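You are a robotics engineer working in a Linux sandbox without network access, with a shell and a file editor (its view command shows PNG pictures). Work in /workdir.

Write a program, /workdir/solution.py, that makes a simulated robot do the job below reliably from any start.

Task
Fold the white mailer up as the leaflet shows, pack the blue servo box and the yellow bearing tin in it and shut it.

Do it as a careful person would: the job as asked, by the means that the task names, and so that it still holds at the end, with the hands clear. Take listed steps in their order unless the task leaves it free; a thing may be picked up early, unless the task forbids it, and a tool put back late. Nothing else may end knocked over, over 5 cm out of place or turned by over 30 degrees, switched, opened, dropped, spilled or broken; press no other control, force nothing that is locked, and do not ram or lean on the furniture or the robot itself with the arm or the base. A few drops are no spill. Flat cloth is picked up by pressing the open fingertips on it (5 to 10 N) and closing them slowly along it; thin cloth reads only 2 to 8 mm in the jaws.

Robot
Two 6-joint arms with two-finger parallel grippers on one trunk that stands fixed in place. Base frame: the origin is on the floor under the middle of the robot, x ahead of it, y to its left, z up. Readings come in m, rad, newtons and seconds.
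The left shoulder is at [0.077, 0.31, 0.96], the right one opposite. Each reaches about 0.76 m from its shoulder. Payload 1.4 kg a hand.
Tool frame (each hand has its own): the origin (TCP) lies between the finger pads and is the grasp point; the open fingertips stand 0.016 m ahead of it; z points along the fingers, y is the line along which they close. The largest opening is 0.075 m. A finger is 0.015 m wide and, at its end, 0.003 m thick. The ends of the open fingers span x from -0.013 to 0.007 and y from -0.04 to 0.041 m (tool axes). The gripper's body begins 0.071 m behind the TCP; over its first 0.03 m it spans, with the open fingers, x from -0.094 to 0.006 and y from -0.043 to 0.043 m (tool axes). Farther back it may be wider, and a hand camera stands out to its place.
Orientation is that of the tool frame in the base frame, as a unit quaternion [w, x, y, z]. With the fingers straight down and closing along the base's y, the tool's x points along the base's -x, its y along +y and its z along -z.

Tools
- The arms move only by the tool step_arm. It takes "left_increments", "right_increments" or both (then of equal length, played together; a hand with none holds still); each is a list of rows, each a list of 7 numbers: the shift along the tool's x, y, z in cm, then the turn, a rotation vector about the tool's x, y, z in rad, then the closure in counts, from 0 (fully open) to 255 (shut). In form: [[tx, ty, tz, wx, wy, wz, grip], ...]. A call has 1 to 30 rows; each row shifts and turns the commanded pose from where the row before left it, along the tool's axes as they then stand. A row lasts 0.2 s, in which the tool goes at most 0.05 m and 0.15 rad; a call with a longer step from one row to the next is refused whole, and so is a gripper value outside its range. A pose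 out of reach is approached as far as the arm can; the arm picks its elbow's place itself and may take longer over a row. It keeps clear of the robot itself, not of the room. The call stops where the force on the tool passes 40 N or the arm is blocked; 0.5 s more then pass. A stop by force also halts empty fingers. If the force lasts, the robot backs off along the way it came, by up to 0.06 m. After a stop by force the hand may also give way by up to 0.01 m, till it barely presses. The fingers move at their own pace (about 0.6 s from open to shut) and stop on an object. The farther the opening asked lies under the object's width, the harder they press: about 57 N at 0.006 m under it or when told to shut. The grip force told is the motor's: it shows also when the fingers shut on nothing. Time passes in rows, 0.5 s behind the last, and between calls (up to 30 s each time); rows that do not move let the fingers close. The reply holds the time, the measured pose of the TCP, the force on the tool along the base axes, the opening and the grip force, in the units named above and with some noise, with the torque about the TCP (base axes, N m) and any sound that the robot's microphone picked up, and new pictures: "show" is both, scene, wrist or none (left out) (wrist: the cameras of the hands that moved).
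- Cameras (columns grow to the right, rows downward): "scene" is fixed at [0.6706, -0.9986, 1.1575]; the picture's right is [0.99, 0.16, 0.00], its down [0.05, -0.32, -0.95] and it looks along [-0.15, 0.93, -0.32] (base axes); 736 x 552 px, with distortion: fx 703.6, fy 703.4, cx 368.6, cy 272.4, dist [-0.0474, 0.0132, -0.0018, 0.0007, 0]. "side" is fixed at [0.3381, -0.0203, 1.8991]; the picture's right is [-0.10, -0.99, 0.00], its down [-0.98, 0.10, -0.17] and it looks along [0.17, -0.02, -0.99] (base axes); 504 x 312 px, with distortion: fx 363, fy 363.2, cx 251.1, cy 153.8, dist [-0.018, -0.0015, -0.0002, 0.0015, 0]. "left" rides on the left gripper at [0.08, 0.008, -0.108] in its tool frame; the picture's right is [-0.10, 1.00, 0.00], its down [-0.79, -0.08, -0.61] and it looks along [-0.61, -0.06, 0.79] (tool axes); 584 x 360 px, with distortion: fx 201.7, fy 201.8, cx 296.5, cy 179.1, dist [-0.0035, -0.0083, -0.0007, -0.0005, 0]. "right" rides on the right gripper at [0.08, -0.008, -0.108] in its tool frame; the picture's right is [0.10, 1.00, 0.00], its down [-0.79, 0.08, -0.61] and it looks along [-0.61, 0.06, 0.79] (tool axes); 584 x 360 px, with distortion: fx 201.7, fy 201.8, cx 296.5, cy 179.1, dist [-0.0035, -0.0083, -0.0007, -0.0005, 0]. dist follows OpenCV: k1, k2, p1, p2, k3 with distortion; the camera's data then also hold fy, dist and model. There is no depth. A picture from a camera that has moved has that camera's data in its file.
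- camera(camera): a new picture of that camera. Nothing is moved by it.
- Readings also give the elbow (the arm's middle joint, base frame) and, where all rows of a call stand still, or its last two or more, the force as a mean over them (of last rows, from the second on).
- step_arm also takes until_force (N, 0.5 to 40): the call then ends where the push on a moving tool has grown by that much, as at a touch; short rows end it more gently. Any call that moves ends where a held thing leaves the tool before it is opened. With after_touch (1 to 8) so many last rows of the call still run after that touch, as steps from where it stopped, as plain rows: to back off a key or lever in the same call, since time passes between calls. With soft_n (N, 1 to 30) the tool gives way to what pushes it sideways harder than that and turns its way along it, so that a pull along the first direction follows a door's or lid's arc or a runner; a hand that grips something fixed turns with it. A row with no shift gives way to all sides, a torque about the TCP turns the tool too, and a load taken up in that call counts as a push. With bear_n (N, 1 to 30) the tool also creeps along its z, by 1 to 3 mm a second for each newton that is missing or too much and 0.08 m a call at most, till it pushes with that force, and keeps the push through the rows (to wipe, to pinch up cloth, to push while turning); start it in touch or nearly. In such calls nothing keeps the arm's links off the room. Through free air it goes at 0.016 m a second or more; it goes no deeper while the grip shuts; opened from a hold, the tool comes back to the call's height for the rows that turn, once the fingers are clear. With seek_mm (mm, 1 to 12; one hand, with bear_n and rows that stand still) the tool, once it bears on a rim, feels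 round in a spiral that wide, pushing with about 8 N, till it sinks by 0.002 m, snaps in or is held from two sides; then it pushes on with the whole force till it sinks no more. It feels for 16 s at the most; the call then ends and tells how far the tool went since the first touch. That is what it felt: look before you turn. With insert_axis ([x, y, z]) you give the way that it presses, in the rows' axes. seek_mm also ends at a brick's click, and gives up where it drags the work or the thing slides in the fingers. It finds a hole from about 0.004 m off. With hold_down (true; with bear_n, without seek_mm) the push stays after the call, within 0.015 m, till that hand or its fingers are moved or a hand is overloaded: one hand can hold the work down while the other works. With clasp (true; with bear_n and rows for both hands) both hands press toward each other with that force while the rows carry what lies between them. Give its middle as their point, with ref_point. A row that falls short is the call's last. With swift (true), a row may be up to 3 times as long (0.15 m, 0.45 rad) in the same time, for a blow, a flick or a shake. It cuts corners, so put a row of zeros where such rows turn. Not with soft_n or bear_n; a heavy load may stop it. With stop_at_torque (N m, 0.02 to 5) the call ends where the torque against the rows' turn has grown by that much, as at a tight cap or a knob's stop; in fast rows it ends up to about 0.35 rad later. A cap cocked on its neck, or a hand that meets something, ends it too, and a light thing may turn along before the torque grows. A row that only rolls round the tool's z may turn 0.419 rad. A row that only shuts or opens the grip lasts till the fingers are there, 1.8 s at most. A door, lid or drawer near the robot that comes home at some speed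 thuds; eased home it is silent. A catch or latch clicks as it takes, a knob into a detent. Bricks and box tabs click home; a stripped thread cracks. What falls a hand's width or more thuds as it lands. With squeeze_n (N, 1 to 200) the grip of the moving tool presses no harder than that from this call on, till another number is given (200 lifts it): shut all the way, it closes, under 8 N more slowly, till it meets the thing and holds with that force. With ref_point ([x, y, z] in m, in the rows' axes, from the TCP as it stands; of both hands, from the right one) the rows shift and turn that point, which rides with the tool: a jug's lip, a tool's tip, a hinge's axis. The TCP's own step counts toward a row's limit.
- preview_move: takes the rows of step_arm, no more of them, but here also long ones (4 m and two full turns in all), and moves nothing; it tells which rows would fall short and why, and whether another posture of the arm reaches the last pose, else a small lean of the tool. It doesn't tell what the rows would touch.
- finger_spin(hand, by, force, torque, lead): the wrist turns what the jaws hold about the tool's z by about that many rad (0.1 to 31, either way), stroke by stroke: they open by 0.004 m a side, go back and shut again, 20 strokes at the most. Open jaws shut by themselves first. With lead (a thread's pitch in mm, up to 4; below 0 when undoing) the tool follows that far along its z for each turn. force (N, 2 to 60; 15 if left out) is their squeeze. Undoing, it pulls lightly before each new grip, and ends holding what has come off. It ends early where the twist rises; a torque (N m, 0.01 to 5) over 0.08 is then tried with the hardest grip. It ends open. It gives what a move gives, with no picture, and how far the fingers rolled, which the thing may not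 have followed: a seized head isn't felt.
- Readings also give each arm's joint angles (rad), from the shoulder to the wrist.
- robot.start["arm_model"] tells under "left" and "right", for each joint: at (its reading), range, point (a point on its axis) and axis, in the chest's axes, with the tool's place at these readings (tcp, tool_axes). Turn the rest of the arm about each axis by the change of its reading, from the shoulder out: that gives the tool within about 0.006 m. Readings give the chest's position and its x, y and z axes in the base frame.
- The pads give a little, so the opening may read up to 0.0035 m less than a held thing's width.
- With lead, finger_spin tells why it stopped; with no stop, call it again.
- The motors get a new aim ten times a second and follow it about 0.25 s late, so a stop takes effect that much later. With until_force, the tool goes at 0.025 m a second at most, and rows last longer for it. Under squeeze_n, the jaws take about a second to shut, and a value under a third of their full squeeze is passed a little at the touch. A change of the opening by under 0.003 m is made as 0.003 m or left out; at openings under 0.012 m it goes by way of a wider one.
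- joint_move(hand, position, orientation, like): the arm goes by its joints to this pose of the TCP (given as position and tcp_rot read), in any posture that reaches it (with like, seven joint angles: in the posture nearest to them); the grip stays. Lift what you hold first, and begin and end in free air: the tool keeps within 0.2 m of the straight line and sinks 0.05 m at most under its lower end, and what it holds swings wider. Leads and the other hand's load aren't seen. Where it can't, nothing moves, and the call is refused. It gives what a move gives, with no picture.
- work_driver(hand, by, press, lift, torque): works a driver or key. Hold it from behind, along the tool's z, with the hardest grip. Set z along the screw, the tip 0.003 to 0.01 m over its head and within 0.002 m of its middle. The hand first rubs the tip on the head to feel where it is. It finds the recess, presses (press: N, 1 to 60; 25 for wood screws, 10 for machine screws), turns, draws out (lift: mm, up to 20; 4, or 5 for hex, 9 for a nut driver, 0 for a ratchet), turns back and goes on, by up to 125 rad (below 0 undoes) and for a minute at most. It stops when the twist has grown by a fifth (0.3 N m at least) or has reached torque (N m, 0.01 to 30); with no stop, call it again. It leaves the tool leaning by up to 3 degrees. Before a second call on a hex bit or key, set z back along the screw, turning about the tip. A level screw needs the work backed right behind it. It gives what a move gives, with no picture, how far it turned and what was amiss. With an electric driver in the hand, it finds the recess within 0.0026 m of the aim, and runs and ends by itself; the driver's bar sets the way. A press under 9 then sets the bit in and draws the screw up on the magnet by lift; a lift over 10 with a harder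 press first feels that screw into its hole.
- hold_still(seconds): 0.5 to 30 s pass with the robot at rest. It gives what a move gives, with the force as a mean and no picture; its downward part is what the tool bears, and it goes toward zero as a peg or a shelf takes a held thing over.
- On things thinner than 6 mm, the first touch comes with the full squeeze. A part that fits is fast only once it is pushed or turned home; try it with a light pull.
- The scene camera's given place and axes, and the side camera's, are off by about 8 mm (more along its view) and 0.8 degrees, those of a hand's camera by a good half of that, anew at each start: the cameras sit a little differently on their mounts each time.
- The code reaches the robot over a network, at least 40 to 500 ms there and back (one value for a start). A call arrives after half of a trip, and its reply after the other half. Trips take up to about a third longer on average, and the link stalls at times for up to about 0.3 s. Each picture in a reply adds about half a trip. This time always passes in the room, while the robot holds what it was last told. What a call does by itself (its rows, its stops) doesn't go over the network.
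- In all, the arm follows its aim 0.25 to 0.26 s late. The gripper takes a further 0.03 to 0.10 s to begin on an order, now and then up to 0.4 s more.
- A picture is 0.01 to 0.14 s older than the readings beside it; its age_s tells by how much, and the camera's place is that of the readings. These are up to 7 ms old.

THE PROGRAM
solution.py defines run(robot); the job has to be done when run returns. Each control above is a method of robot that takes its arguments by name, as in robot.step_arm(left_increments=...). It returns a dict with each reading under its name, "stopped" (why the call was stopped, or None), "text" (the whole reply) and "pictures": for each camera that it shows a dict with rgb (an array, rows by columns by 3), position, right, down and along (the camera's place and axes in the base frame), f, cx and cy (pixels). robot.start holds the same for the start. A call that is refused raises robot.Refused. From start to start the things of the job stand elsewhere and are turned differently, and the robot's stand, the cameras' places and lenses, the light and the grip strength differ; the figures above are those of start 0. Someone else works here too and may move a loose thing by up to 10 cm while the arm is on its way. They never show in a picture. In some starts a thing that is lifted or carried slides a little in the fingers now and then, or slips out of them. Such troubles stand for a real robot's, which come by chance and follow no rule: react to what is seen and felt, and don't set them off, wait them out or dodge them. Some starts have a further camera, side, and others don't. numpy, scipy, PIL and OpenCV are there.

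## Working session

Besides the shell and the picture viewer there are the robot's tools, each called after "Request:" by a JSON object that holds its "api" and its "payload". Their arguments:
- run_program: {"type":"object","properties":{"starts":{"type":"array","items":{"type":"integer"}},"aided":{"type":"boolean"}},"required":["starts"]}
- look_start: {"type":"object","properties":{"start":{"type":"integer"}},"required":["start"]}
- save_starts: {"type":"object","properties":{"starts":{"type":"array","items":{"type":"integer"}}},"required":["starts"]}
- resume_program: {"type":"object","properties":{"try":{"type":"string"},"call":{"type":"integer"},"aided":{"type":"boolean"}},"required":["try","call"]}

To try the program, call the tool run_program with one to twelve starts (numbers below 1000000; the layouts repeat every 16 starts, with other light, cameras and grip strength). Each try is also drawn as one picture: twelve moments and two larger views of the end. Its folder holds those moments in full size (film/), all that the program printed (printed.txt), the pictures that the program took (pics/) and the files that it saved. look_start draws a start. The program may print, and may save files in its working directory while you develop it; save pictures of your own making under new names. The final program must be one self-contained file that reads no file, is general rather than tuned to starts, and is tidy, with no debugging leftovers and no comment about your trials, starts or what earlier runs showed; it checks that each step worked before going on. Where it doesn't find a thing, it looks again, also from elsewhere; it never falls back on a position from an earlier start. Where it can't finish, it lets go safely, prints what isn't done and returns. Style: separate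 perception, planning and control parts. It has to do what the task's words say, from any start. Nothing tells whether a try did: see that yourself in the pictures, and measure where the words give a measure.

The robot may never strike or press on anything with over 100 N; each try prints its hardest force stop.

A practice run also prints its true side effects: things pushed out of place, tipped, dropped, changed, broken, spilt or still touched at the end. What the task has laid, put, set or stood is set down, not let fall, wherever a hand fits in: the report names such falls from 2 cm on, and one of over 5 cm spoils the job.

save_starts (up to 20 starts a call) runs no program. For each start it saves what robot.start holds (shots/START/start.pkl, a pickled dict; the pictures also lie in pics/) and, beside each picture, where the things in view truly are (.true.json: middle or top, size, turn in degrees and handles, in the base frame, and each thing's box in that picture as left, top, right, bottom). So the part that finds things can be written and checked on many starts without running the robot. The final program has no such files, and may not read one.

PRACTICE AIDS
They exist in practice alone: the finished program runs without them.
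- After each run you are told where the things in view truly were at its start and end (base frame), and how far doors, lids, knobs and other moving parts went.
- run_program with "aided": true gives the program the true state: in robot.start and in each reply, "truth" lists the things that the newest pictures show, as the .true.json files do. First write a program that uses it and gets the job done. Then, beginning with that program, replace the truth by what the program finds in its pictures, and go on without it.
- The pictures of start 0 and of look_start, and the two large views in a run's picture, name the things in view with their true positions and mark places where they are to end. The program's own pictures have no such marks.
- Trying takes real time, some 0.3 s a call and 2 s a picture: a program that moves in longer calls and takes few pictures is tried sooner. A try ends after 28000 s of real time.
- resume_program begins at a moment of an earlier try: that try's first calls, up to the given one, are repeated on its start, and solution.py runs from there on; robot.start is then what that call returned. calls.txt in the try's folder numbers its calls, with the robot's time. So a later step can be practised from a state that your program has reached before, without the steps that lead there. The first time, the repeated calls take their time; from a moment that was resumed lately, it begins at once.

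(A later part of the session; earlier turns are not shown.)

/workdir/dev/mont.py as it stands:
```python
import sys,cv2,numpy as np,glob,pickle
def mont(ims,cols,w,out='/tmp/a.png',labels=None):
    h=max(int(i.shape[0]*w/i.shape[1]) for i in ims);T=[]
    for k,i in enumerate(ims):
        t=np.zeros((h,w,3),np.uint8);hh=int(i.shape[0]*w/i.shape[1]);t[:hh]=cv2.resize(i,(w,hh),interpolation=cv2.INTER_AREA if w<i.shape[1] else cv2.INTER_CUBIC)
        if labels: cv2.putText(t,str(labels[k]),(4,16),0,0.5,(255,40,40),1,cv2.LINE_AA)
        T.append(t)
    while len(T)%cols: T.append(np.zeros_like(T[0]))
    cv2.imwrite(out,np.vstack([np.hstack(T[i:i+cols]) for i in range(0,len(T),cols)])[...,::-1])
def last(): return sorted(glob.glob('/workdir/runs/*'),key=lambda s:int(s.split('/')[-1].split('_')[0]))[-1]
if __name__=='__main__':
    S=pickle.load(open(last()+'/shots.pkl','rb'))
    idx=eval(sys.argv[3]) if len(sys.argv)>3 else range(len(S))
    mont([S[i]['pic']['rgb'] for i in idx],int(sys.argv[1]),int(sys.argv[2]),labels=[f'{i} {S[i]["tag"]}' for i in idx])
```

```bash
cd /workdir; cat src/55_folds.py
```

```text
class Layout:
    """A frame on the mailer in which ways are laid out, in mm, degrees and newtons.

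    Ways are written for the left hand and the mailer's left side; the right hand takes
    their mirror image.
    """

    def __init__(self, mailer, hand, frame=np.eye(4)):
        self.mailer, self.hand, self.frame = mailer, hand, frame

    def angle(self, crease):
        return self.mailer.angles[crease if crease in PANELS else f"{self.hand} {crease}"]

    def crease(self, name):
        walls = {wall: self.angle(wall) for wall in ("front wall", "back wall")}
        return crease_frame(name if name in PANELS else f"left {name}", walls)

    def within(self, frame):
        return Layout(self.mailer, self.hand, self.frame @ frame)

    def way(self, tip, R, gap=0, push=(0, 0, 0), step=12, rest=0, twist=(0, 0, 0)):
        flip = -SIDE[self.hand]
        frame = self.mailer.place @ np.diag([flip, 1, 1, 1]) @ self.frame
        tool = frame @ tip_at(mm(*tip), R) @ np.diag([1, flip, 1, 1])
        return Way(tool, gap / 1000, frame[:3, :3] @ push, step / 1000, rest, twist=flip * frame[:3, :3] @ twist)

    def behind(self, crease, along, radius, angle, off, R, push=0, inward=0, sideways=0, **pace):
        """Shut fingertips behind a flap that stands at an angle, pushing it on round its crease."""
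        frame, turn = self.crease(crease), rot_x(rad(angle))
        tip = 1000 * apply(frame, mm(along, 0, 1.5) + turn @ mm(0, radius, -off))
        return self.way(tip, R, 0, frame[:3, :3] @ turn @ [sideways, -inward, push], **pace)


FREE = 1000 * Way.FREE


def polar(radius, angle):
    return radius * np.array([np.cos(rad(angle)), np.sin(rad(angle))])


def seconds(time):
    """The rows that a rest of this length takes."""
    return int(5 * time)


def raised(way, height, **pace):
    return Way(pose(mm(0, 0, height)) @ way.tool, way.opening, **pace)


def withdrawn(way, distance, **pace):
    return Way(way.tool @ pose(mm(0, 0, -distance)), way.opening, **pace)


def ready_way(at):
    """Beside the mailer and above its walls, with the hand's camera on it."""
    return at.way((-190, -25, 140), leaning(0, 42, -90), step=FREE, rest=2)


def hold_way(at, x, y, R, force):
    """A shut hand comes down on a flat panel and presses it to the table; and its way off."""
    def tip(height, push=0, y=y, **pace):
        return at.way((x, y, 3 + height + 1000 * tip_drop(R)), R, push=(0, 0, -push), **pace)

    return ([tip(95, y=-25, step=FREE), tip(25, step=25), tip(0, 1, step=8), tip(0, force, rest=1)],
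            [tip(0, 1), tip(12, step=8), tip(95, y=-25, step=25)])


HOLDS = {"front wall": (-55, -78, leaning(35, 17, 35), 14), "back wall": (-55, 80, leaning(15, 14), 14),
         "beside the lid's swing": (-70, -5, leaning(30, 38, 84), 14),
         "on the side flap": (-145, -20, leaning(8, 33, -90), 15),
         "behind the front wall's swing": (-35, 20, leaning(15, 35, 25), 16),
         "on the floor": (-35, 10, leaning(15, 30, 25), 16)}


def score_way(at, tilt, flip):
    """One finger is drawn up to an inner wall's edge and takes it up, while the other holds the blank down."""
    at, R = at.within(at.crease("inner wall")), rot_y(rad(tilt)) @ rot_z(np.pi * flip) @ DOWN

    def jaws(turn, gap, push=(0, 0), out=0, z=0, **pace):
        heel, turn = [0, out - 25.5, z + max(3, -1.38 * turn)], rot_x(rad(turn))
        return at.way(heel + turn @ [0, 41.5, 6.3 * abs(R[2, 0])], turn @ R, gap, (0, *push), **pace)

    return [jaws(-8, 75, out=15, z=60, step=FREE), jaws(-8, 75, out=15, z=25, step=25),
            jaws(-8, 75, (0, -1.5), 15, step=8, rest=1), jaws(-8, 75, (-1.2, -1.2), step=4, rest=2),
            jaws(-2.3, 75, (-0.5, -3), step=4), jaws(-1.5, 75, (0, -16), rest=2), jaws(-1.5, 45, (0, -16), rest=5),
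            jaws(7, 45, (0, -16), step=6), jaws(48, 45, (0, -16), rest=seconds(3)),
            jaws(48, 75, (0, -3), step=20, rest=2), jaws(48, 75, z=30, step=20), jaws(24, 75, z=70, step=FREE)]


def plan_score(arm, at):
    """The way to bend an inner wall up with the hand as upright as its reach allows."""
    return first_free(arm, (score_way(at, tilt, flip) for tilt in sorted(range(-35, 36, 5), key=abs) for flip in (0, 1)))[0]


def tipping_way(at, wall, tilt, peak):
    """While a wall is held to the table the blank is tipped up by an inner wall, which bends that wall's crease.

    Returns the way to the grip, the way up and half back, and the way off for when the wall is let go.
    """
    crease = at.crease(wall) @ pose(UP * BOARD / 2)

    def jaws(middle, lean, gap, angle=0, **pace):
        tipped = at.within(crease @ pose(R=rot_x(rad(-angle))) @ inverse(crease))
        return side_jaws(tipped, middle, lean, gap, along=34 if wall == "front wall" else -20, tilt=tilt, **pace)

    def grip(angle, rest=0):
        return jaws((90, 25), 45, 0, angle, step=15, rest=rest)

    return ([jaws((145, 75), 50, 34, step=FREE), jaws((142, 38), 55, 34, step=20), jaws((140, 23), 55, 34, rest=1),
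             jaws((98, 22), 55, 34, rest=1), jaws((93, 23), 50, 20), grip(0, 5)],
            [grip(peak / 3), grip(peak / 1.5), grip(peak, seconds(2.5)), grip(0.75 * peak), grip(peak / 2)],
            [grip(peak / 4), grip(0), jaws((93, 24), 50, 34, rest=2), jaws((140, 45), 52, 34, step=15), jaws((150, 85), 50, 34, step=25)])


def plan_tipping(arm, at, wall):
    """The way to tip the blank farthest that the arm takes freely."""
    peaks, tilts = ((66, 58, 50), range(0, -31, -6)) if wall == "front wall" else ((50,), (20, 15, 25, 10, 30))
    return max((tipping_way(at, wall, tilt, peak) for peak in peaks for tilt in tilts),
               key=lambda ways: min(ease(arm, ways[1]), 1.2))


def behind_lid(at, angle, along=-60, off=8, lean=60, push=1.2, **more):
    R = leaning(10 - 10 * min(angle / 60, 1), lean, -85)
    return at.behind("back wall", along, 124, angle, off, R, push, **more)


def lid_lift_way(at):
    """A finger slips under the raised lid and tips lid and back wall up."""
    start = max(at.angle("back wall") - 16, 7)
    entry = behind_lid(at, start, -165, 0, 55, 0, step=20, rest=1)
    return [raised(entry, 60), entry, behind_lid(at, start, -112, 0, 58, 0), behind_lid(at, start + 10, -90, 2, 64, 0.6),
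            behind_lid(at, start + 22, -70, 6, 68), *[behind_lid(at, angle, lean=lean) for angle, lean in ((50, 70), (70, 65))],
            behind_lid(at, 90), behind_lid(at, 108, rest=seconds(2.5)), *lid_leave_way(at, (90, 70, 48))]


def lid_leave_way(at, angles):
    return [*[behind_lid(at, angle, push=0, step=25) for angle in angles],
            behind_lid(at, angles[-1], -170, push=0, step=25)]


def back_wall_way(at):
    """The back wall is led over by the lid, then pressed well past upright, as it springs back."""
    start = min(at.angle("back wall") - 12, 70)

    def on_wall(angle, radius, push, inward=0, **pace):
        along, *slant = (np.interp(radius, (47, 70, 90, 105), values) for values in
                         ((-30, -40, -50, -55), (-25, -18, -10, -5), (33, 40, 48, 54), (10, -17, -45, -65)))
        return at.behind("back wall", along, radius, angle, 7, leaning(*slant), push, inward, **pace)

    return [behind_lid(at, start, -170, push=0, step=FREE), behind_lid(at, start, push=0, step=25),
            *[behind_lid(at, angle) for angle in (70, 90, 110, 125)], behind_lid(at, 138, rest=2),
            on_wall(138, 105, 1.3, 0.8), on_wall(138, 90, 1.5, 1), on_wall(138, 70, 2, 1.3),
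            on_wall(138, 47, 3, 1.8, rest=2), on_wall(146, 47, 8), on_wall(153, 47, 14, rest=seconds(4)),
            on_wall(140, 47, 3), on_wall(135, 70, 1, -0.5), on_wall(132, 105, 0.8, -0.5),
            *lid_leave_way(at, (125, 105, 85, 70))]


def front_wall_way(at, bearing):
    """The front wall is pushed well past upright, as it springs back."""
    now = at.angle("front wall")

    def on_wall(angle, radius, off, push=0, **pace):
        toward = np.interp(angle, (55, 132), (bearing, 14))
        return at.behind("front wall", 42, radius, angle, off, leaning(toward, 42, toward - 8), push, **pace)

    under = [on_wall(12, 74, 8, rest=2), on_wall(max(now, 23), 54, 15, 0.7, rest=1)] if now < 45 else [on_wall(now - 22, 54, 12)]
    rise = [on_wall(angle, radius, off, push) for angle, radius, off, push in (
        (38, 52, 13, 1.5), (55, 50, 10, 2), (75, 49, 7, 2.3), (95, 48, 7, 2.4), (115, 48, 7, 2.4),
        (132, 47, 7, 2.4), (146, 47, 7, 8)) if angle > now + 5]
    rise[1].slack = 0.015
    back = [on_wall(angle, 49, 7, step=25) for angle in (110, 80, 66)]
    return [raised(under[0], 85), raised(under[0], 20, step=0.025), *under, *rise,
            on_wall(153, 47, 7, 14, rest=seconds(3.5)), on_wall(138, 48, 7, 2), *back,
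            raised(back[-1], 65, step=0.025)]


def plan_front_wall(arm, at):
    """The way with the finger as far under the front wall as the robot's trunk allows."""
    return first_free(arm, (front_wall_way(at, bearing) for bearing in (45, 39, 33, 27)), 0.8)[0]


def upright_way(at):
    """The front and the back wall, which give a little when their ears are folded, are pushed upright."""
    front = [at.behind("front wall", 55, 50, angle, 7, leaning(15, 40, 7), push, rest=rest)
             for angle, push, rest in ((55, 0, 0), (80, 0.7, 0), (94, 1.2, 3), (62, 0, 0))]
    beside = behind_lid(at, 62, -175, push=0, step=FREE)
    return [raised(front[0], 65), *front, raised(front[-1], 65, step=0.025), ready_way(at), beside,
            behind_lid(at, 62, push=0, step=25), behind_lid(at, 80, push=0.3), behind_lid(at, 93, push=0.6, rest=3),
            *lid_leave_way(at, (68,))]


def ear_way(at, ear):
    """An ear is pushed round toward its wall, as it springs back; low down, so that the wall stays up."""
    def on_ear(angle, push=0, **pace):
        if ear == "front ear":
            return at.behind(ear, -72, 42, angle, 8, leaning(np.interp(angle, (0, 100), (20, -5)), 40), push, **pace)
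        R = leaning(np.interp(angle, (0, 60, 90), (-5, 28, 40)), np.interp(angle, (90, 140), (45, 55)), -88)
        return at.behind(ear, 73, 43, angle, 8, R, push, **pace)

    first = at.angle(ear) - 24
    angles = np.linspace(first, 143, int((143 - first) / 25) + 2)
    sweep = [on_ear(angle, np.interp(angle, (first, first + 20, 120, 143), (0, 0.7, 0.8, 1.3))) for angle in angles]
    sweep[-1].rest, sweep[np.searchsorted(angles, 50)].slack = seconds(2.5), 0.02
    back = [on_ear(angle, step=25) for angle in (110, 65)]
    if ear == "front ear":
        return [raised(sweep[0], 65), *sweep, *back, raised(back[-1], 75, step=0.025)]
    outward = at.way((-1, 0, 0), DOWN).tool[:3, 3] - at.way((0, 0, 0), DOWN).tool[:3, 3]
    beside = Way(pose(45 * outward) @ sweep[0].tool, 0, step=0.025)
    return [at.way((-170, 0, 95), leaning(0, 45, -60), step=FREE), raised(beside, 30), beside, *sweep, *back,
            at.way((-170, -5, 95), leaning(20, 45, -70), step=25)]


def side_jaws(at, middle, lean, gap, push=(0, 0), along=-19, tilt=24, step=8, **more):
    """Jaws that close across a side wall; places are (outward, upward) from its lowest crease."""
    R = rot_x(rad(-lean)) @ rot_y(rad(-tilt)) @ DOWN
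    return at.within(at.crease("outer wall")).way((along, *middle), R, gap, (0, *push), step, **more)


def upper_finger(at, tip, lean, gap, push=(0, 0), **more):
    return side_jaws(at, tip + polar(gap / 2, -lean), lean, gap, push, **more)


def ridge(outer):
    """The outer wall's upper crease at this angle of the wall."""
    return polar(59, outer) + [0, 1.5]


def side_lift_way(at):
    """A finger slips under the raised inner wall and bends the outer wall's crease."""
    return [side_jaws(at, (145, 70), 50, 0, tilt=0, step=FREE), side_jaws(at, (142, 28), 50, 0, tilt=0, step=25),
            side_jaws(at, (138, 9), 50, 0, tilt=0), side_jaws(at, (105, 9), 50, 0, (-0.5, 0), tilt=0),
            *[side_jaws(at, polar(103, angle) + [0, 1.5], 55, 0, polar(0.8, angle + 90), tilt=angle / 4, step=15)
              for angle in (20, 40)],
            upper_finger(at, polar(100, 60), 55, 15, polar(0.8, 150), tilt=13),
            upper_finger(at, polar(100, 85), 55, 35, polar(0.8, 170), tilt=18, rest=4),
            upper_finger(at, polar(100, 60), 55, 30, step=20), upper_finger(at, polar(88, 40), 55, 20, step=20),
            upper_finger(at, polar(150, 35), 45, 10, step=20)]


def ridge_crease_way(at):
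    """The jaws take the inner wall at its root and bend the crease above the outer wall.

    Returns the way to the grip, the bending, and the way off.
    """
    def jaws(middle, lean, gap, press=0, **pace):
        return side_jaws(at, middle, lean, gap, (-press / 3, -press), along=-36, tilt=17, **pace)

    def astride(outer, bearing, depth, gap, **pace):
        return jaws(ridge(outer) - polar(depth, bearing), 90 - bearing, gap, **pace)

    outer, bearing = at.angle("outer wall"), min(inner_wall_slope(at), 72)
    depth = min(9, (ridge(outer)[1] - polar(20, bearing)[0] - 9) / np.sin(rad(bearing)))
    return ([astride(outer, bearing, -78, 40, step=FREE), astride(outer, bearing, depth, 40, step=12, rest=2),
             jaws((55, 20), 25, 30), jaws((57, 12), 16, 23, 1, rest=1), jaws((57, 6), 13, 22, 2, step=4),
             jaws((57, 6), 13, 22, 6, rest=1), jaws((57, 4), 16, 0, 8, rest=6)],
            [jaws((57, 4), 16, 0, 8, rest=2), jaws((57, 4), 2, 0, 6, rest=1), jaws((57, 4), -12, 0, 6, rest=seconds(2))],
            [astride(8, 103, -3, 35, rest=2), side_jaws(at, (66, 100), 5, 35, along=-45, step=20)])


def inner_wall_slope(at):
    return sum(at.angle(crease) for crease in SIDE_CREASES)


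def round_side(at, angles, low, high, push=(0, 0), room=(0, 0), **pace):
    """One finger behind the outer wall, low mm up it, and one behind the inner wall, high mm up it."""
    outer, top, inner = np.cumsum(angles)
    below = polar(low, outer) + [0, 1.5] + polar(2 + room[0], outer - 90)
    above = ridge(outer) + polar(6.9, top) + polar(high, inner) + polar(2 + room[1], inner - 90)
    span = below - above
    lean = min(deg(np.arctan2(-span[1], span[0])), 57)
    over_table = (above[1] - 14) / np.sin(rad(lean)) if lean > 45 else np.inf
    return upper_finger(at, above, lean, min(np.hypot(*span), over_table, 72), push, **pace)


def side_raise_way(at):
    """The outer wall goes up, with the inner wall leaning in from its top."""
    now = np.array([at.angle(crease) for crease in SIDE_CREASES])
    start = round_side(at, now, 50, 42, room=(10, 16), step=15, rest=1)
    way = [withdrawn(start, 55), start]
    for outer in np.arange(80, now[0] + 4, -15)[::-1]:
        bent = np.minimum((outer - now[0]) / 30, 1)
        angles = [outer, *(now[1:] + bent * (np.maximum(now[1:], (58, 12)) - now[1:]))]
        way.append(round_side(at, angles, 43, 43, (-outer / 80, 0), (0, max(outer - 40, 0) / 5)))
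    return way + [round_side(at, (90, 60, 12), 42, 45, (-2, 0), (0, 8), rest=2)]


def side_yield_way(at):
    """The raised outer wall is held a moment and let spring back half way."""
    clear = round_side(at, (45, 49, 27), 50, 42, room=(10, 16), step=12)
    return [round_side(at, (90, 60, 12), 42, 45, (-2, 0), (0, 8), rest=seconds(1.5)),
            round_side(at, (68, 55, 25), 43, 43, room=(0, 8), step=12), clear, withdrawn(clear, 55)]


def side_roll_way(at):
    """The inner wall is rolled over the ears and down."""
    return [round_side(at, (90, 75, 22), 42, 45, (-2, -0.5), rest=2), round_side(at, (90, 80, 40), 38, 42, (-2, -1), rest=2),
            round_side(at, (90, 80, 62), 28, 45, (-1, -1), rest=2), round_side(at, (90, 78, 78), 14, 48, (0, -1), rest=2),
            side_jaws(at, (-8, 12), 0, 28, (0, -1), rest=1)]


def side_lock_way(at):
    """The double wall is squeezed till its tabs stand over their slots; then the jaws tip inward, which draws them down.

    Returns the squeezing and the tipping.
    """
    def jaws(gap, press=0, lean=0, twist=0, **pace):
        return side_jaws(at, (-3.5, 14), lean, gap, (0, -press), twist=(twist, 0, 0), **pace)

    return ([jaws(0, 2, rest=8)],
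            [jaws(0, 12, -3, 0.4), jaws(0, 12, -12, 1.5, rest=3), jaws(20, 4, -8, 0.3, rest=1), jaws(17)])


def side_leave_way(at):
    return [side_jaws(at, (-3.5, 23), 0, 45, rest=3), side_jaws(at, (-8, 95), 0, 45, step=20)]


def on_lid(at, angle=0):
    """A frame on the lid's hinge, with z up the lid and y out of its back."""
    return at.within(pose(mm(0, 56.5, 60.5), rot_x(rad(angle))))


def lid_jaws(at, x, y, gap, push=(0, 0, 0), **pace):
    """Jaws that close across the upright lid from its side: the front finger x mm out from the wing's crease."""
    return on_lid(at).way((-87.3 - x, y + gap / 2, 60), leaning(0, 60, 180), gap, push, **pace)


def lid_hold_way(at):
    """A hand grips the upright lid over its wing; and its way off."""
    return ([lid_jaws(at, 110, -22, 44, step=FREE), lid_jaws(at, -25, -22, 44, step=15), lid_jaws(at, -25, 0, 0, rest=4)],
            [lid_jaws(at, -25, -30, 44, rest=2), lid_jaws(at, 40, -30, 44, step=20), lid_jaws(at, 100, -20, 44, step=FREE)])


def tuck_crease_way(at):
    """The jaws take the tuck flap from the side and bend it forward."""
    def jaws(angle, x, gap, radius=14, step=15, rest=0):
        frame = on_lid(at).within(pose(mm(0, 0, 109.8), rot_x(rad(angle))))
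        return frame.way((-x, 0, radius), leaning(0, 60, 0), gap, step=step, rest=rest)

    return [jaws(0, 190, 40, 40, FREE), jaws(0, 110, 40, 30, 20), jaws(0, 52, 40), jaws(0, 52, 0, rest=5),
            jaws(25, 52, 0), jaws(50, 52, 0), jaws(75, 52, 0, rest=4), jaws(45, 52, 0), jaws(42, 52, 30, rest=2),
            jaws(42, 120, 30, 40, 20), jaws(30, 180, 30, 40, FREE)]


def wing_way(at):
    """The front finger folds a wing against the lid, where the jaws then hold it; and the way off."""
    return ([lid_jaws(at, 100, 22, 16, step=FREE), lid_jaws(at, 38, 22, 16, rest=1),
             lid_jaws(at, 38, 0, 20, (0, -2, 0)), lid_jaws(at, 30, -18, 34, (0, -2, 0)),
             lid_jaws(at, 12, -32, 44, (1.5, -1, 0), rest=2), lid_jaws(at, -10, -36, 48), lid_jaws(at, -28, -30, 42, rest=2),
             lid_jaws(at, -42, -20, 30), lid_jaws(at, -42, -3, 0, rest=seconds(2))],
            [lid_jaws(at, -42, -30, 36), lid_jaws(at, -30, -62, 75, rest=1), lid_jaws(at, 30, -62, 75, step=20),
             lid_jaws(at, 100, -50, 75, step=FREE)])


def over_lid(slant):
    return rot_x(rad(slant)) @ rot_y(rad(-60)) @ DOWN


def wedge(at, lid, tuck, press=0, forward=0, x=52, radius=31, slant=-28, extra=0, **pace):
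    """One finger behind the lid and one on the tuck flap, over the crease between them."""
    on_tuck = [0, 109.8] + polar(radius, 90 + tuck) + polar(1.5, tuck)
    across = polar(1, slant)
    gap = max((1.5 - on_tuck[0]) / across[0], 16) + extra
    way = on_lid(at, lid).way((-x, *(on_tuck + across * gap / 2)), over_lid(slant), gap, (0, -forward, 0), **pace)
    way.push -= press * UP
    return way


def tuck_way(at):
    """The jaws come down over the lid's top and fold the tuck flap in between them."""
    return [at.way((-200, 30, 170), leaning(0, 40, -90), step=FREE),
            wedge(at, 0, -5, x=150, radius=36, slant=-10, extra=8, step=FREE),
            wedge(at, 0, -5, radius=36, slant=-10, extra=8, rest=2),
            wedge(at, 0, 45, 1, 1, extra=6, rest=2), wedge(at, 0, 70, 3, 1, extra=6, rest=2),
            wedge(at, 0, 90, 4, extra=6, rest=2), wedge(at, 0, 110, 5, rest=2)]


def lid_press(at, lid, slant, gap, press=0, x=52, height=0, **pace):
    """The rear finger on the lid's back, with the other one clear of the front wall."""
    finger = 1000 * apply(on_lid(at, lid).frame, mm(-x, 4, 82)) + [0, 0, height]
    return at.way(finger - [0, *polar(gap / 2, slant)], over_lid(slant), gap, (0, 0, -press), **pace)


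def shut_way(at):
    """The lid swings down with the tuck flap held in, and is pressed home."""
    return [*[wedge(at, lid, 113, press, forward, rest=2) for lid, press, forward in (
                (8, 7, 1.5), (16, 5, 1), (28, 3, 0.5), (40, 2, 0.3), (52, 1.5, 0), (60, 1.3, 0), (68, 1.3, 0))],
            *[lid_press(at, *values, rest=2) for values in (
                (70, 20, 40, 1.5), (72, 5, 55, 1.5), (80, 3, 55, 2), (90, 3, 55, 3), (90, 3, 55, 8))],
            lid_press(at, 90, 3, 55, height=20), lid_press(at, 90, 3, 55, x=100, height=70, step=FREE)]


def grasp_for(thing, lean):
    """The tool's pose in a thing's frame when it holds the thing across its width."""
    R = leaning(0, lean)
    return tip_at(mm(thing.grip + 11 * R[0, 2], 0, 4 + 6 * R[0, 2]), R)


def pick_way(grip):
    """Down to a thing with open jaws, and the grip."""
    low = Way(grip, OPENING, step=0.01, rest=1)
    return [raised(low, 85, rest=2), raised(low, 38, step=0.025), low, Way(grip, 0, rest=7)]


def plan_pick(arm, thing, place, leans, near=None):
    """The grasp that the arm takes most freely, turned much like the pose near: the tool's pose and its lean."""
    for lean in leans:
        grips = [place @ pose(R=rot_z(rad(turn))) @ grasp_for(thing, lean) for turn in thing.turns]
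        scores = np.array([ease(arm, pick_way(grip)) for grip in grips])
        if scores.max() >= 0.6:
            turns = [0 if near is None else gap(grip, near)[1] for grip in grips]
            return grips[np.argmax(np.where(scores >= 0.6, np.minimum(scores, 4) - 10 * np.array(turns), -np.inf))], lean
    raise Hindered(f"the {thing.name} is out of reach")


def parking(arm, thing, place, mailer, table):
    """Where a thing should lie while the mailer is folded."""
    side = -SIDE[arm.hand]
    with suppress(Hindered):
        if side * place[1, 3] > 0.395 and plan_pick(arm, thing, place, [PACKING_LEAN]):
            return place
    x, y = (v.ravel() for v in np.meshgrid(np.arange(0.39, 0.52, 0.01), side * np.arange(0.36, 0.49, 0.01)))
    spots = np.column_stack([x, y, np.full(len(x), TABLE_Z)])
    to_blank = np.linalg.norm(spots[:, None] - apply(mailer.place, RIM), axis=2).min(1)
    crowded = np.maximum(0.06 - table.room(spots), 0) + np.maximum(0.07 - to_blank, 0)
    cost = 20 * crowded + 5 * np.maximum(0.42 - abs(y), 0) + np.linalg.norm(spots - place[:3, 3], axis=1)
    spot = spots[cost.argmin()]
    return on_table(*spot[:2], np.arctan2(*(spot - arm_root(arm.hand))[1::-1]))


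def put_way(thing, grip, height):
    """Down from a height till the thing stands; and the way off with the jaws loosened."""
    low, loose = Way(grip, 0, -2 * UP, step=0.006, rest=1), Way(grip, thing.size[1] + 0.009, rest=3)
    down = [raised(low, height, step=0.02), *([raised(low, 18, step=0.015)] if height > 30 else []), low]
    return down, [loose, withdrawn(raised(loose, 3), 75, step=0.015)]


def shift_ways(thing, grip, goal):
    """A held thing is carried just over the table to another place; and the way off."""
    down, off = put_way(thing, goal, 15)
    return [raised(Way(grip, 0), 15, step=0.01), *down], off


def footprint(thing, place, mailer):
    """Points all over a thing's under side, in mm in the mailer."""
    x, y = (v.ravel() for v in np.meshgrid(*[np.linspace(-0.5, 0.5, 9)] * 2))
    points = np.column_stack([x, y, 0 * x])[(np.hypot(x, y) <= 0.5) | (not thing.round)] * thing.size
    return 1000 * apply(inverse(mailer.place) @ place, points)


def lies_inside(thing, place, mailer):
    return (abs(footprint(thing, place, mailer)[:, :2]) < (98, 63)).all()


def free_slot(thing, taken):
    """The thing's own place in the mailer, or the nearest one where it and the jaws keep off these points."""
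    slots = np.array([(x, y) for x in range(-44, 45, 4) for y in range(-14, 15, 4)] + [thing.slot])
    apart = abs(slots[:, None] - np.reshape(taken, (-1, 3))[:, :2])
    clashes = (apart < 500 * thing.size[[1, 0]] + (12, 3)).all(2).sum(1)
    return slots[np.argmin(100 * clashes + np.linalg.norm(slots - thing.slot, axis=1))]


def pack_ways(mailer, hand, thing, grip, slot):
    """A held thing is carried low up to the mailer, over its front corner and in; and the way off."""
    def over(x, y, height=0, opening=0, **pace):
        place = mailer.place @ pose(mm(x, y, 3 + height), rot_z(np.pi / 2))
        return Way(place @ grasp_for(thing, PACKING_LEAN), opening, **pace)

    (x, y), beside = slot, 190 * SIDE[hand]
    down, off = put_way(thing, over(x, y).tool, 76)
    return ([raised(Way(grip, 0), 22, step=0.012), over(beside, y - 35, 20), over(beside, y - 35, 82, step=0.025),
             over(x, y - 35, 80, step=0.025), *down],
            [*off, over(x, y - 50, 92, off[0].opening)])


PACKING_LEAN = 32
```

```bash
cd /workdir; cat dev/harness.py dev/mk dev/sm dev/lg dev/x.py dev/shots.py
```

```text
# development only
import pickle,glob,os,time,traceback,inspect
np.set_printoptions(precision=4,suppress=True,linewidth=170)
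_LOG=open('log.txt','w');SHOTS=[];CFG=dict(truth=True,stop=None,verbose=False)
def note(*a): print(*a,file=_LOG,flush=True)
SHORT=lambda n:''.join(w[0] for w in n.replace('white mailer ','').split()).upper()
class Spy:
    def __init__(s,robot): s.r=robot;s.start=robot.start;s.n=0;s.Refused=robot.Refused;s.last=robot.start;s.truth={};s.tag='';s._tr(robot.start)
    def _tr(s,r):
        t=r.get('truth')
        if isinstance(t,dict): t=t['things']
        s.fresh={x['name']:x for x in t or []};s.truth.update(s.fresh)
    def __getattr__(s,name):
        f=getattr(s.r,name)
        def g(**k):
            r=f(**k);s.n+=1;s._tr(r)
            if 'time_s' in r: s.last=r
            extra=[l for l in r['text'].split('\n') if l and not any(l.startswith(k) for k in('left_','right_','chest','time_s','left joints allow','right joints allow','taken','stops so far'))]
            if extra or r['stopped']: note('  #%d'%s.n,*[e.split('(the readings')[0] if 'reach' not in e else e for e in extra or [r['stopped']]])
            return r
        return g
def pic(v): return dict(rgb=v.rgb,position=v.pose[:3,3],right=v.pose[:3,0],down=v.pose[:3,1],along=v.pose[:3,2],f=v.focal[0],fy=v.focal[1],cx=v.centre[0],cy=v.centre[1],dist=v.distortion)
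def keep(job,kind,views,**more):
    h=job.hands;sp=h.robot
    SHOTS.append(dict(kind=kind,tag=f'{sp.tag} #{sp.n}',pics=[(getattr(v,'name',''),pic(v)) for v in views],truth=dict(sp.truth),tools={k:h.tool(k) for k in HANDS},widths={k:h.width(k) for k in HANDS},W=getattr(h,'W',None),
        prior=job.mailer and (job.mailer.place,dict(job.mailer.angles)),held={k:v[0] for k,v in job.ways_off.items()},**more))
_look=Hands.look
def _look2(self,camera):
    v=_look(self,camera);v.name=camera;return v
Hands.look=_look2
def true_frame(sp,n='white mailer'):
    m=sp.truth[n];return on_table(*m['centre'][:2],rad(m['yaw']))
def true_angles(sp): return {k:sp.truth['white mailer '+k]['now'] for k in CREASES if 'white mailer '+k in sp.truth}
def angles(sp,since={}):
    m=sp.truth.get('white mailer')
    if not m: return ''
    return ' '.join(f'{SHORT(n)}={v:.0f}' for n,v in true_angles(sp).items() if abs(v-since.get(n,0))>2.5 and not(since is _SEEN and _SEEN.update({n:v})))+f' @{m["centre"][0]*1000:.0f},{m["centre"][1]*1000:.0f},{m["yaw"]:.0f}'+(f' tilt {m["tilt"]}' if m.get('tilt') else '')
def where(hands,h,B,tip=TIP): return np.round(apply(inverse(B)@hands.tool(h),tip)*1000).astype(int)
_move=Hands.move;_SEEN={}
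def _move2(self,ways,*a,**k):
    fr=[f.function for f in inspect.stack(0)[1:7] if f.function not in('move','<lambda>','achieve','bend','<dictcomp>')];sp=self.robot
    if fr[0] not in('look','release','hold','press'): sp.tag=fr[0] if fr[0]!='act' else fr[1]
    try: _move(self,ways,*a,**k)
    finally:
        if ways and CFG['verbose'] and hasattr(self,'W') and fr[0]!='look':
            note(f' {sp.n}',fr[0],*[f"{h[0]}{where(self,h,self.W@true_frame(sp))} w{self.width(h)*1000:.0f}/{self.reply[h+'_gripper_force']:.0f} F{np.linalg.norm(self.reply[h+'_contact_force']):.0f}" for h in ways],angles(sp,_SEEN))
Hands.move=_move2
class StubTable:
    def __init__(s,edge,far): s.edge,s.far=edge,far
    def room(s,p): p=np.asarray(p);return np.minimum(np.minimum(p[...,0]-s.edge,s.far-p[...,0]),np.minimum(.5-p[...,1],p[...,1]+.55))
LAY=[(.485,-.023,.35,.78),(.379,-.068,.24,.72),(.41,.05,.24,.72),(.394,-.128,.25,.72),(.366,-.091,.25,.72),(.458,-.053,.245,.72),(.469,-.124,.255,.72),(.298,.017,.13,.61),(.4,-.18,.21,.68),(.394,-.123,.22,.70),(.431,-.095,.28,.74),(.434,-.181,.245,.72),(.427,.054,.26,.72),(.317,-.038,.19,.66),(.395,-.116,.25,.72),(.341,-.129,.19,.66)]
class DevJob(Job):
    def map_table(self,views):
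        sp=self.hands.robot
        if sp.truth:
            self.hands.W=self.mailer0@inverse(true_frame(sp));note('world shift',np.round((self.mailer0-true_frame(sp))[:2,3]*1000,1),round(deg(yaw_of(self.hands.W)),1))
        keep(self,'survey',views,place=self.mailer0)
        if hasattr(Job,'map_table'): return Job.map_table(self,views)
        t=sp.start['truth'];t=t['things'] if isinstance(t,dict) else t;c=[x for x in t if x['name']=='white mailer'][0]['centre']
        l=min(LAY,key=lambda l:np.hypot(l[0]-c[0],l[1]-c[1]));d=(self.mailer0-true_frame(sp))[0,3];return StubTable(l[2]+d,l[3]+d)
    def sense(self,views):
        sp=self.hands.robot;keep(self,'look',views);old=self.mailer.angles
        note(f'LOOK {sp.n} {sp.tag}:',angles(sp,old))
        return Mailer(self.hands.W@true_frame(sp),{**old,**true_angles(sp)})
    def find(self,thing,hand=None):
        keep(self,'thing',[self.hands.look(c) for c in([hand] if hand else self.hands.cameras)],thing=thing.name);sp=self.hands.robot
        note('find',thing.name,sp.truth[thing.name]['centre'],sp.truth[thing.name]['yaw'])
        return self.hands.W@true_frame(sp,thing.name)
_survey=survey
def survey(hands):
    r=_survey(hands);DevJob.mailer0=r[0];return r
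class _P(pickle.Pickler):
    def persistent_id(s,o):
        if isinstance(o,Spy): return 'spy'
        if isinstance(o,type) and globals().get(o.__name__) is o and o.__module__==Job.__module__: return o.__name__
def dump(job):
    def enc(o):
        if isinstance(o,Spy): return None
        if isinstance(o,Thing): return ('thing',o.name)
        if type(o).__module__==Job.__module__: return ('obj',type(o).__name__,enc({k:v for k,v in o.__dict__.items() if k!='reply'}))
        if isinstance(o,dict): return {enc(k):enc(v) for k,v in o.items()}
        if isinstance(o,(list,tuple)): return type(o)(enc(v) for v in o)
        return o
    return enc(job)
def load(o):
    if isinstance(o,tuple) and len(o)==2 and isinstance(o[0],str) and o[0]=='thing': return [t for t in THINGS if t.name==o[1]][0]
    if isinstance(o,tuple) and len(o)==3 and isinstance(o[0],str) and o[0]=='obj':
        c=globals()[o[1]];x=c.__new__(c);x.__dict__.update(slack=None,twist=np.zeros(3)) if c is Way else 0;x.__dict__.update(load(o[2]));return x
    if isinstance(o,dict): return {load(k):load(v) for k,v in o.items()}
    if isinstance(o,(list,tuple)): return type(o)(load(v) for v in o)
    return o
def checkpoint(job,name):
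    sp=job.hands.robot;r=job.hands.reply=sp.hold_still(seconds=0.5)
    pickle.dump(dict(job=dump(job),n=sp.n,truth=sp.truth,name=name,key=(r['time_s'],r['left_position'],r['right_position'])),open(f'ck_{name}.pkl','wb'));note(f'== {name} call {sp.n} t={r["time_s"]:.0f}')
def restore(sp):
    r=sp.start
    if r['time_s']==0: return DevJob(sp),None
    best=None
    for f in glob.glob('/workdir/runs/*/ck_*.pkl'):
        c=pickle.load(open(f,'rb'))
        if 'job' not in c: continue
        k=c['key'];e=abs(k[0]-r['time_s'])*0.001+np.abs(np.r_[k[1],k[2]]-np.r_[r['left_position'],r['right_position']]).sum()-1e-14*os.path.getmtime(f)
        if best is None or e<best[0]: best=(e,c,f)
    e,c,f=best;note('resumed',f,round(e,4));job=load(c['job']);job.hands.robot=sp;job.hands.reply=r;sp.n=c['n'];sp.truth={**c['truth'],**sp.truth};_SEEN.update(true_angles(sp))
    return job,c['name']
def main(sp):
    job,name=restore(sp);steps=job.steps();names=[n for n,_ in steps]
    for n,f in steps[names.index(name)+1 if name else 0:]:
        f();checkpoint(job,n)
        if n==CFG['stop']: break
def run(robot):
    sp=Spy(robot);t=time.time()
    try: main(sp)
    except Exception as e: note(traceback.format_exc()[-(90 if isinstance(e,Unfinished) else 500):])
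    finally:
        note('END',angles(sp),'calls',sp.n,'real',round(time.time()-t),'from',time.strftime('%H:%M:%S',time.gmtime(t)));pickle.dump(SHOTS,open('shots.pkl','wb'))
#!/bin/bash
# dev/mk [experiment.py] : build a development solution.py
cd /workdir; cat src/[0-9]*.py dev/harness.py $1 > solution.py; python3 -m py_compile solution.py
#!/usr/bin/env python3
"dev/sm N : one-paragraph summary of the last N runs"
import sys,glob,re
ds=sorted(glob.glob('/workdir/runs/*'),key=lambda d:int(d.split('/')[-1].split('_')[0]));last=ds[-1].split('/')[-1].split('_')[0]
ds=[d for d in ds if d.split('/')[-1].split('_')[0]==(sys.argv[1] if len(sys.argv)>1 else last)]
for d in ds:
    L=open(d+'/log.txt').read().split('\n');out=[];looks=[]
    for l in L:
        l=re.sub(r'\s+',' ',l).strip()
        if l.startswith('LOOK'): looks.append(l.split()[2].rstrip(':'))
        elif l.startswith('=='):
            cnt=[]
            for k in looks:
                if cnt and cnt[-1][0]==k: cnt[-1][1]+=1
                else: cnt.append([k,1])
            out.append(f"{l.split()[1]}@{l.split()[3]}({len(looks)})");looks=[]
        elif l.startswith('#') and 'click' not in l and 'left the tool' not in l: out.append('['+re.sub(r'stopped in |approached as far as the arm can: |the force on the tool passed its limit at ','',l)[:95]+']')
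        elif l.startswith('END') or 'Unfinished:' in l or 'Error' in l or 'Hindered:' in l: out.append('\n   '+l[:190])
    print('##',d.split('/')[-1],' '.join(out))
#!/bin/bash
# dev/lg [count] [width] [grep -v pattern]
for d in $(ls -d /workdir/runs/* | sort -V | tail -${1:-1}); do echo "#### $(basename $d)"; sed 's/  */ /g;s/\[ /[/g' $d/log.txt | grep -v -E "${3:-zzzz}" | cut -c1-${2:-200}; done
CFG.update(verbose=True)
"""python3 dev/shots.py run cols width 'expr over S giving (shot,pic) pairs' [crop]"""
import sys,pickle,glob
from mont import *
r=last() if sys.argv[1]=='-' else glob.glob(f'/workdir/runs/{sys.argv[1]}*')[0]
S=pickle.load(open(r+'/shots.pkl','rb'));sel=eval(sys.argv[4]);crop=eval(sys.argv[5]) if len(sys.argv)>5 else np.s_[:,:]
mont([S[i]['pics'][j][1]['rgb'][crop] for i,j in sel],int(sys.argv[2]),int(sys.argv[3]),labels=[f'{i} {S[i]["tag"]}' for i,j in sel])
```

```bash
cd /workdir; for s in 19 28; do echo "#### $s"; sed 's/  */ /g;s/\[ /[/g' runs/102_start$s/log.txt | awk '/== sides/{p=1} p' | cut -c1-190 | head -42; done
```

```text
#### 19
== sides call 274 t=696
 277 roll l[-191 -25 140] w0/38 F3 FW=79 BW=84 LBE=78 RBE=77 ROW=38 @395,10,-88
 #279 stopped in row 28 (left hand): the held thing left the tool; the commanded pose is now the measured one
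 #280 stopped in row 6 (left hand): the held thing left the tool; the commanded pose is now the measured one
 281 roll l[-89 -15 19] w28/2 F6 BW=79 LFE=89 LBE=89 LOW=89 LIW=106 RBE=71 @395,7,-88
 282 roll l[-97 -16 17] w9/27 F2 LWT=55 LIW=123 ROW=35 @395,7,-88
 283 roll l[-94 -20 12] w18/0 F3 LIW=113 @395,7,-88
 284 roll l[-98 -20 12] w8/33 F2 LWT=61 LIW=118 @395,7,-88
 285 roll l[-93 -21 13] w17/0 F4 FW=82 BW=82 LIW=108 ROW=32 @395,8,-88
 286 roll l[-97 -21 13] w9/32 F1 LWT=66 LIW=114 @395,8,-88
 287 roll l[-94 -21 14] w17/0 F4 LIW=105 @395,8,-88
 288 roll l[-97 -21 14] w9/33 F2 LWT=69 LIW=111 @395,8,-88
 289 roll l[-98 -20 14] w17/0 F5 LWT=72 LIW=107 @396,8,-88
 290 roll l[-97 -20 15] w9/35 F3 @396,8,-88
 #291 stopped in row 12 (left hand): the force on the tool passed its limit at 40 N 
 291 roll l[-103 -22 8] w22/3 F2 @395,9,-88
 #292 left hand out of reach, approached as far as the arm can: row 4 (row 4: the arm would meet the other arm; short by 0.015 m and 0.017 rad)
 292 back_off l[-106 -25 11] w41/0 F0 @395,10,-89
 #293 left hand out of reach, approached as far as the arm can: row 4 (row 4: the arm would meet the other arm; short by 0.012 m and 0.0 rad)
 293 back_off l[-106 -24 10] w41/0 F3 @395,10,-88
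 #294 left hand out of reach, approached as far as the arm can: row 1 (row 1: the arm would meet the other arm; short by 0.006 m and 0.017 rad)
 #295 left hand out of reach, approached as far as the arm can: row 3 (row 3: the arm would meet the other arm; short by 0.017 m and 0.017 rad)
 295 back_off l[-104 -25 10] w41/0 F1 @395,9,-88
 #296 right hand out of reach, approached as far as the arm can: row 3 (row 3: the arm would meet the other arm; short by 0.004 m and 0.0 rad)
 #297 right hand out of reach, approached as far as the arm can: row 1 (row 1: the arm would meet the other arm; short by 0.024 m and 0.017 rad)
 297 back_off r[32 13 22] w0/38 F2 @395,8,-88
 #298 right hand out of reach, approached as far as the arm can: row 5 (row 5: the arm would meet the other arm; short by 0.012 m and 0.0 rad)
 298 back_off r[40 6 30] w20/0 F2 @395,8,-88
 #299 right hand out of reach, approached as far as the arm can: row 7 (row 7: the arm would meet the other arm; short by 0.031 m and 0.017 rad)
 299 back_off r[55 2 49] w20/0 F2 @395,8,-88
 #300 right hand out of reach, approached as far as the arm can: row 2 (row 2: the arm would meet the other arm; short by 0.005 m and 0.0 rad)
 #301 right hand out of reach, approached as far as the arm can: row 1 (row 1: the arm would meet the other arm; short by 0.009 m and 0.017 rad)
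 #302 right hand out of reach, approached as far as the arm can: row 1 (row 1: the arm would meet the other arm; short by 0.008 m and 0.017 rad)
 #303 right hand out of reach, approached as far as the arm can: row 2 (row 2: the arm would meet the other arm; short by 0.028 m and 0.017 rad)
 303 back_off r[38 4 23] w20/0 F3 @395,8,-88
 304 gather l[-105 -27 134] w9/34 F3 r[279 -32 146] w0/10 F1 LWT=67 LIW=113 RWT=35 @395,97,-87 tilt 42
LOOK 308 gather: FW=83 BW=83 LFE=90 LBE=90 LOW=90 LWT=67 LIW=113 ROW=31 RWT=35 @395,97,-87 tilt 42
== left call 309 t=793
 310 hold l[-146 46 114] w0/39 F4 BW=76 LFE=80 LBE=76 LOW=52 LWT=45 LIW=68 ROW=3 RIW=21 @459,9,-68 tilt 76
 311 slide l[-81 61 116] w0/39 F4 @450,-29,-54 tilt 76
 312 settle l[-82 61 115] w0/38 F1 @448,-30,-53 tilt 76
 313 release l[-268 143 136] w0/37 F1 LOW=50 @439,-36,-47 tilt 76
#### 28
== sides call 236 t=583
 240 roll l[-189 -12 137] w0/18 F2 FW=79 BW=84 LBE=74 LLW=10 LOW=42 RBE=78 ROW=41 @384,0,-91
 #242 stopped in row 30 (left hand): the held thing left the tool; the commanded pose is now the measured one
 #243 stopped in row 2 (left hand): the held thing left the tool; the commanded pose is now the measured one
 244 roll l[-87 -5 25] w27/5 F11 BW=79 LFE=89 LBE=89 LOW=89 LIW=106 RBE=75 @384,0,-91
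 245 roll l[-93 -5 24] w12/22 F4 LWT=54 LIW=120 @384,0,-91
 246 roll l[-92 -13 12] w17/1 F3 LIW=116 @384,0,-91
 247 roll l[-95 -12 12] w9/34 F3 LWT=59 LIW=120 @384,0,-91
 248 roll l[-93 -14 10] w17/0 F3 FW=82 BW=82 LIW=111 @384,0,-91
 249 roll l[-95 -14 11] w9/32 F2 LWT=64 LIW=116 @384,0,-91
 250 roll l[-93 -14 13] w17/0 F3 LWT=66 LIW=106 @384,0,-91
 251 roll l[-95 -14 13] w9/33 F3 LIW=111 @384,0,-91
 252 roll l[-95 -12 14] w17/0 F3 LWT=69 @384,0,-91
 253 roll l[-95 -12 15] w9/34 F3 @384,0,-91
 #254 stopped in row 12 (left hand): the force on the tool passed its limit at 40 N 
 254 roll l[-103 -16 9] w25/0 F3 LWT=73 LIW=107 @385,-1,-92
 #255 stopped in row 4 (left hand): the arm was blocked (hand on something outside); the commanded pose is now the measured one
 255 back_off l[-110 -16 12] w45/0 F1 @385,-2,-92
 #256 left hand out of reach, approached as far as the arm can: row 1 (row 1: the arm would meet the other arm; short by 0.009 m and 0.035 rad)
 #257 left hand out of reach, approached as far as the arm can: row 1 (row 1: the arm would meet the other arm; short by 0.011 m and 0.035 rad)
 257 back_off l[-110 -16 12] w45/0 F1 @385,-2,-92
 #258 left hand out of reach, approached as far as the arm can: row 1 (row 1: the arm would meet the other arm; short by 0.011 m and 0.035 rad)
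 258 back_off l[-110 -16 12] w45/0 F2 @385,-2,-92
 #259 right hand out of reach, approached as far as the arm can: row 1 (row 1: the arm would meet the other arm; short by 0.007 m and 0.052 rad)
 #260 right hand out of reach, approached as far as the arm can: row 1 (row 1: the arm would meet the other arm; short by 0.007 m and 0.035 rad) stopped in row 2 (left hand): the arm was blo
 #261 right hand out of reach, approached as far as the arm can: row 3 (row 3: the arm would meet the other arm; short by 0.013 m and 0.0 rad) stopped in row 3 (left hand): the arm was block
 261 back_off r[35 6 26] w0/30 F2 @385,-2,-92
 262 back_off r[70 -3 93] w20/0 F1 @385,-2,-92
 263 gather l[-99 -17 137] w9/34 F3 r[286 -18 136] w0/10 F2 LIW=110 @385,93,-94 tilt 42
LOOK 267 gather: FW=83 BW=83 LFE=90 LBE=90 LLW=10 LOW=90 LWT=70 LIW=110 ROW=35 @385,93,-94 tilt 42
== left call 268 t=672
 269 hold l[-61 72 119] w0/39 F3 BW=72 LFE=79 LOW=49 LWT=45 LIW=68 ROW=36 @404,67,-66 tilt 72
 270 slide l[20 42 120] w0/38 F3 RWT=41 RIW=21 @399,56,-62 tilt 72
 271 settle l[21 43 123] w0/38 F2 @399,56,-62 tilt 72
 272 release l[-169 102 140] w0/39 F2 @385,50,-55 tilt 72
 273 gather l[-123 61 139] w0/39 F4 r[190 -157 138] w0/10 F4 @385,50,-55 tilt 72
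LOOK 277 gather: FW=80 BW=72 LFE=78 LOW=49 LWT=45 LIW=68 RWT=41 RIW=21 @385,50,-55 tilt 72
 277 hold l[-123 61 139] w0/39 F4 @385,50,-55 tilt 72
 278 back_off l[-161 88 221] w20/0 F1 @385,50,-55 tilt 72
 279 back_off r[230 -183 217] w20/0 F2 @385,50,-55 tilt 72
 280 gather l[-181 62 140] w0/38 F5 r[157 -110 135] w0/3 F1 @385,50,-55 tilt 72
LOOK 284 gather: @385,50,-55 tilt 72
```

```bash
cd /workdir; for s in 16 21; do echo "#### $s"; sed 's/  */ /g;s/\[ /[/g' runs/102_start$s/log.txt | awk '/== sides/{p=1} /== right/{p=0} p' | cut -c1-150 | head -60; done
```

```text
#### 16
== sides call 262 t=617
 266 roll l[-191 -25 140] w0/21 F3 FW=77 BW=84 LBE=73 LOW=38 RBE=76 ROW=35 @418,4,-90
 #268 stopped in row 24 (left hand): the held thing left the tool; the commanded pose is now the measured one
 #269 stopped in row 6 (left hand): the held thing left the tool; the commanded pose is now the measured one
 #270 stopped in row 5 (left hand): the held thing left the tool; the commanded pose is now the measured one
 271 roll l[-87 -14 25] w29/5 F11 BW=79 LFE=89 LBE=89 LOW=89 LWT=45 LIW=109 RBE=72 @418,2,-90
 272 roll l[-94 -13 24] w12/21 F7 LWT=51 LIW=123 @418,2,-90
 273 roll l[-94 -20 11] w16/1 F3 FW=81 LWT=56 LIW=117 @418,2,-90
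 274 roll l[-96 -19 11] w8/39 F4 LWT=59 LIW=121 @418,2,-90
 275 roll l[-95 -21 11] w17/0 F4 LWT=62 LIW=112 @418,2,-90
 276 roll l[-97 -21 11] w8/37 F2 BW=82 LIW=116 @418,2,-90
 277 roll l[-93 -22 12] w17/0 F6 LWT=66 LIW=106 @418,3,-90
 278 roll l[-96 -22 12] w8/37 F1 LIW=112 @418,3,-90
 279 roll l[-95 -22 10] w17/0 F2 LWT=70 LIW=109 ROW=32 @418,3,-90
 280 roll l[-96 -22 11] w9/39 F4 @418,3,-90
 281 roll l[-96 -20 12] w17/0 F3 LWT=74 LIW=105 @418,3,-90
 282 roll l[-96 -21 11] w9/36 F1 @418,3,-90
 #283 heard: click, click
 283 roll l[-96 -21 11] w17/0 F3 FW=87 BW=86 LWT=79 LIW=100 RBE=77 @418,3,-90
 284 roll l[-96 -21 11] w9/36 F2 @418,3,-90
 285 roll l[-93 -21 13] w16/0 F4 @418,3,-90
 286 roll l[-89 -20 96] w44/0 F2 @418,3,-90
 287 gather l[-193 -29 138] w0/44 F3 @418,3,-90
LOOK 290 gather: FW=87 BW=86 LFE=90 LBE=90 LOW=90 LWT=81 LIW=98 RBE=78 ROW=30 @418,3,-90
== left call 291 t=712
 292 release r[193 -29 136] w0/44 F3 @417,3,-90
 293 hold l[-32 7 11] w0/44 F22 @417,3,-90
 296 roll r[85 -25 15] w27/8 F7 RFE=90 RBE=90 ROW=89 RWT=98 RIW=62 @418,3,-90
 297 roll r[94 -25 15] w9/35 F4 RWT=72 RIW=108 @418,3,-90
 #298 heard: click, click
 298 roll r[98 -27 8] w17/0 F3 BW=89 RWT=83 RIW=98 @418,2,-90
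 299 roll r[94 -27 8] w9/38 F4 @418,2,-90
 300 roll r[98 -27 8] w17/1 F4 @418,2,-90
 301 roll r[94 -25 89] w45/0 F2 @418,2,-90
 302 gather r[192 -29 139] w0/41 F3 @418,2,-90
LOOK 305 gather: RFE=90 RBE=90 ROW=90 RWT=84 RIW=95 @418,2,-90
#### 21
== sides call 281 t=674
 284 roll l[-191 -22 140] w0/38 F3 FW=80 BW=84 LBE=72 RBE=78 ROW=39 @410,-5,-89
 #286 stopped in row 30 (left hand): the held thing left the tool; the commanded pose is now the measured one
 287 roll l[-88 -13 18] w28/2 F7 BW=80 LFE=89 LBE=89 LOW=89 LWT=54 LIW=103 RBE=74 @411,-5,-89
 288 roll l[-95 -14 17] w8/34 F2 LIW=122 @411,-5,-89
 289 roll l[-94 -18 10] w16/0 F4 LWT=58 LIW=115 @411,-5,-89
 290 roll l[-96 -18 11] w8/33 F2 LIW=119 @411,-5,-89
 291 roll l[-94 -20 10] w17/0 F3 LWT=63 LIW=110 @411,-5,-89
 292 roll l[-96 -20 9] w8/35 F2 LIW=115 @411,-5,-89
 293 roll l[-92 -20 10] w17/1 F0 FW=82 BW=82 LWT=65 LIW=106 @411,-4,-89
 294 roll l[-96 -20 10] w9/33 F2 LIW=112 @411,-4,-89
 295 roll l[-93 -18 12] w17/0 F3 LWT=72 LIW=107 @412,-4,-89
 296 roll l[-95 -18 12] w9/35 F1 @412,-4,-89
 297 roll l[-92 -18 12] w19/0 F3 @412,-4,-89
 298 roll l[-95 -19 12] w9/35 F3 @412,-4,-89
 #299 heard: click, click
 299 roll l[-93 -18 12] w16/0 F3 FW=87 BW=86 LWT=78 LIW=102 RBE=80 ROW=35 @412,-4,-89
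 300 roll l[-96 -18 12] w9/35 F3 @412,-4,-89
 301 roll l[-93 -19 11] w17/0 F4 @412,-4,-89
 302 roll l[-88 -18 94] w45/0 F2 @412,-4,-89
 303 gather l[-188 -20 140] w0/12 F1 @412,-4,-89
LOOK 306 gather: FW=87 BW=87 LFE=90 LBE=90 LOW=90 LWT=78 LIW=101 RBE=80 ROW=35 @412,-4,-89
== left call 307 t=769
 308 release r[192 -29 137] w0/38 F3 @412,-4,-89
 309 hold l[-33 6 8] w0/12 F22 @412,-4,-89
 312 roll r[90 -22 9] w29/1 F3 RFE=89 RBE=89 ROW=89 RWT=90 RIW=73 @412,-4,-89
 313 roll r[95 -23 9] w9/32 F4 RWT=72 RIW=108 @412,-4,-89
 #314 heard: click, click
 314 roll r[98 -25 10] w17/0 F3 RWT=85 RIW=94 @412,-4,-89
 315 roll r[95 -24 10] w9/33 F4 @412,-4,-89
 316 roll r[98 -25 10] w17/0 F1 RWT=88 RIW=91 @412,-4,-89
 317 roll r[92 -24 91] w45/0 F2 @412,-4,-89
 318 gather r[191 -29 138] w0/28 F4 @412,-5,-89
LOOK 321 gather: RFE=90 RBE=90 ROW=90 RWT=88 RIW=91 @412,-5,-89
```

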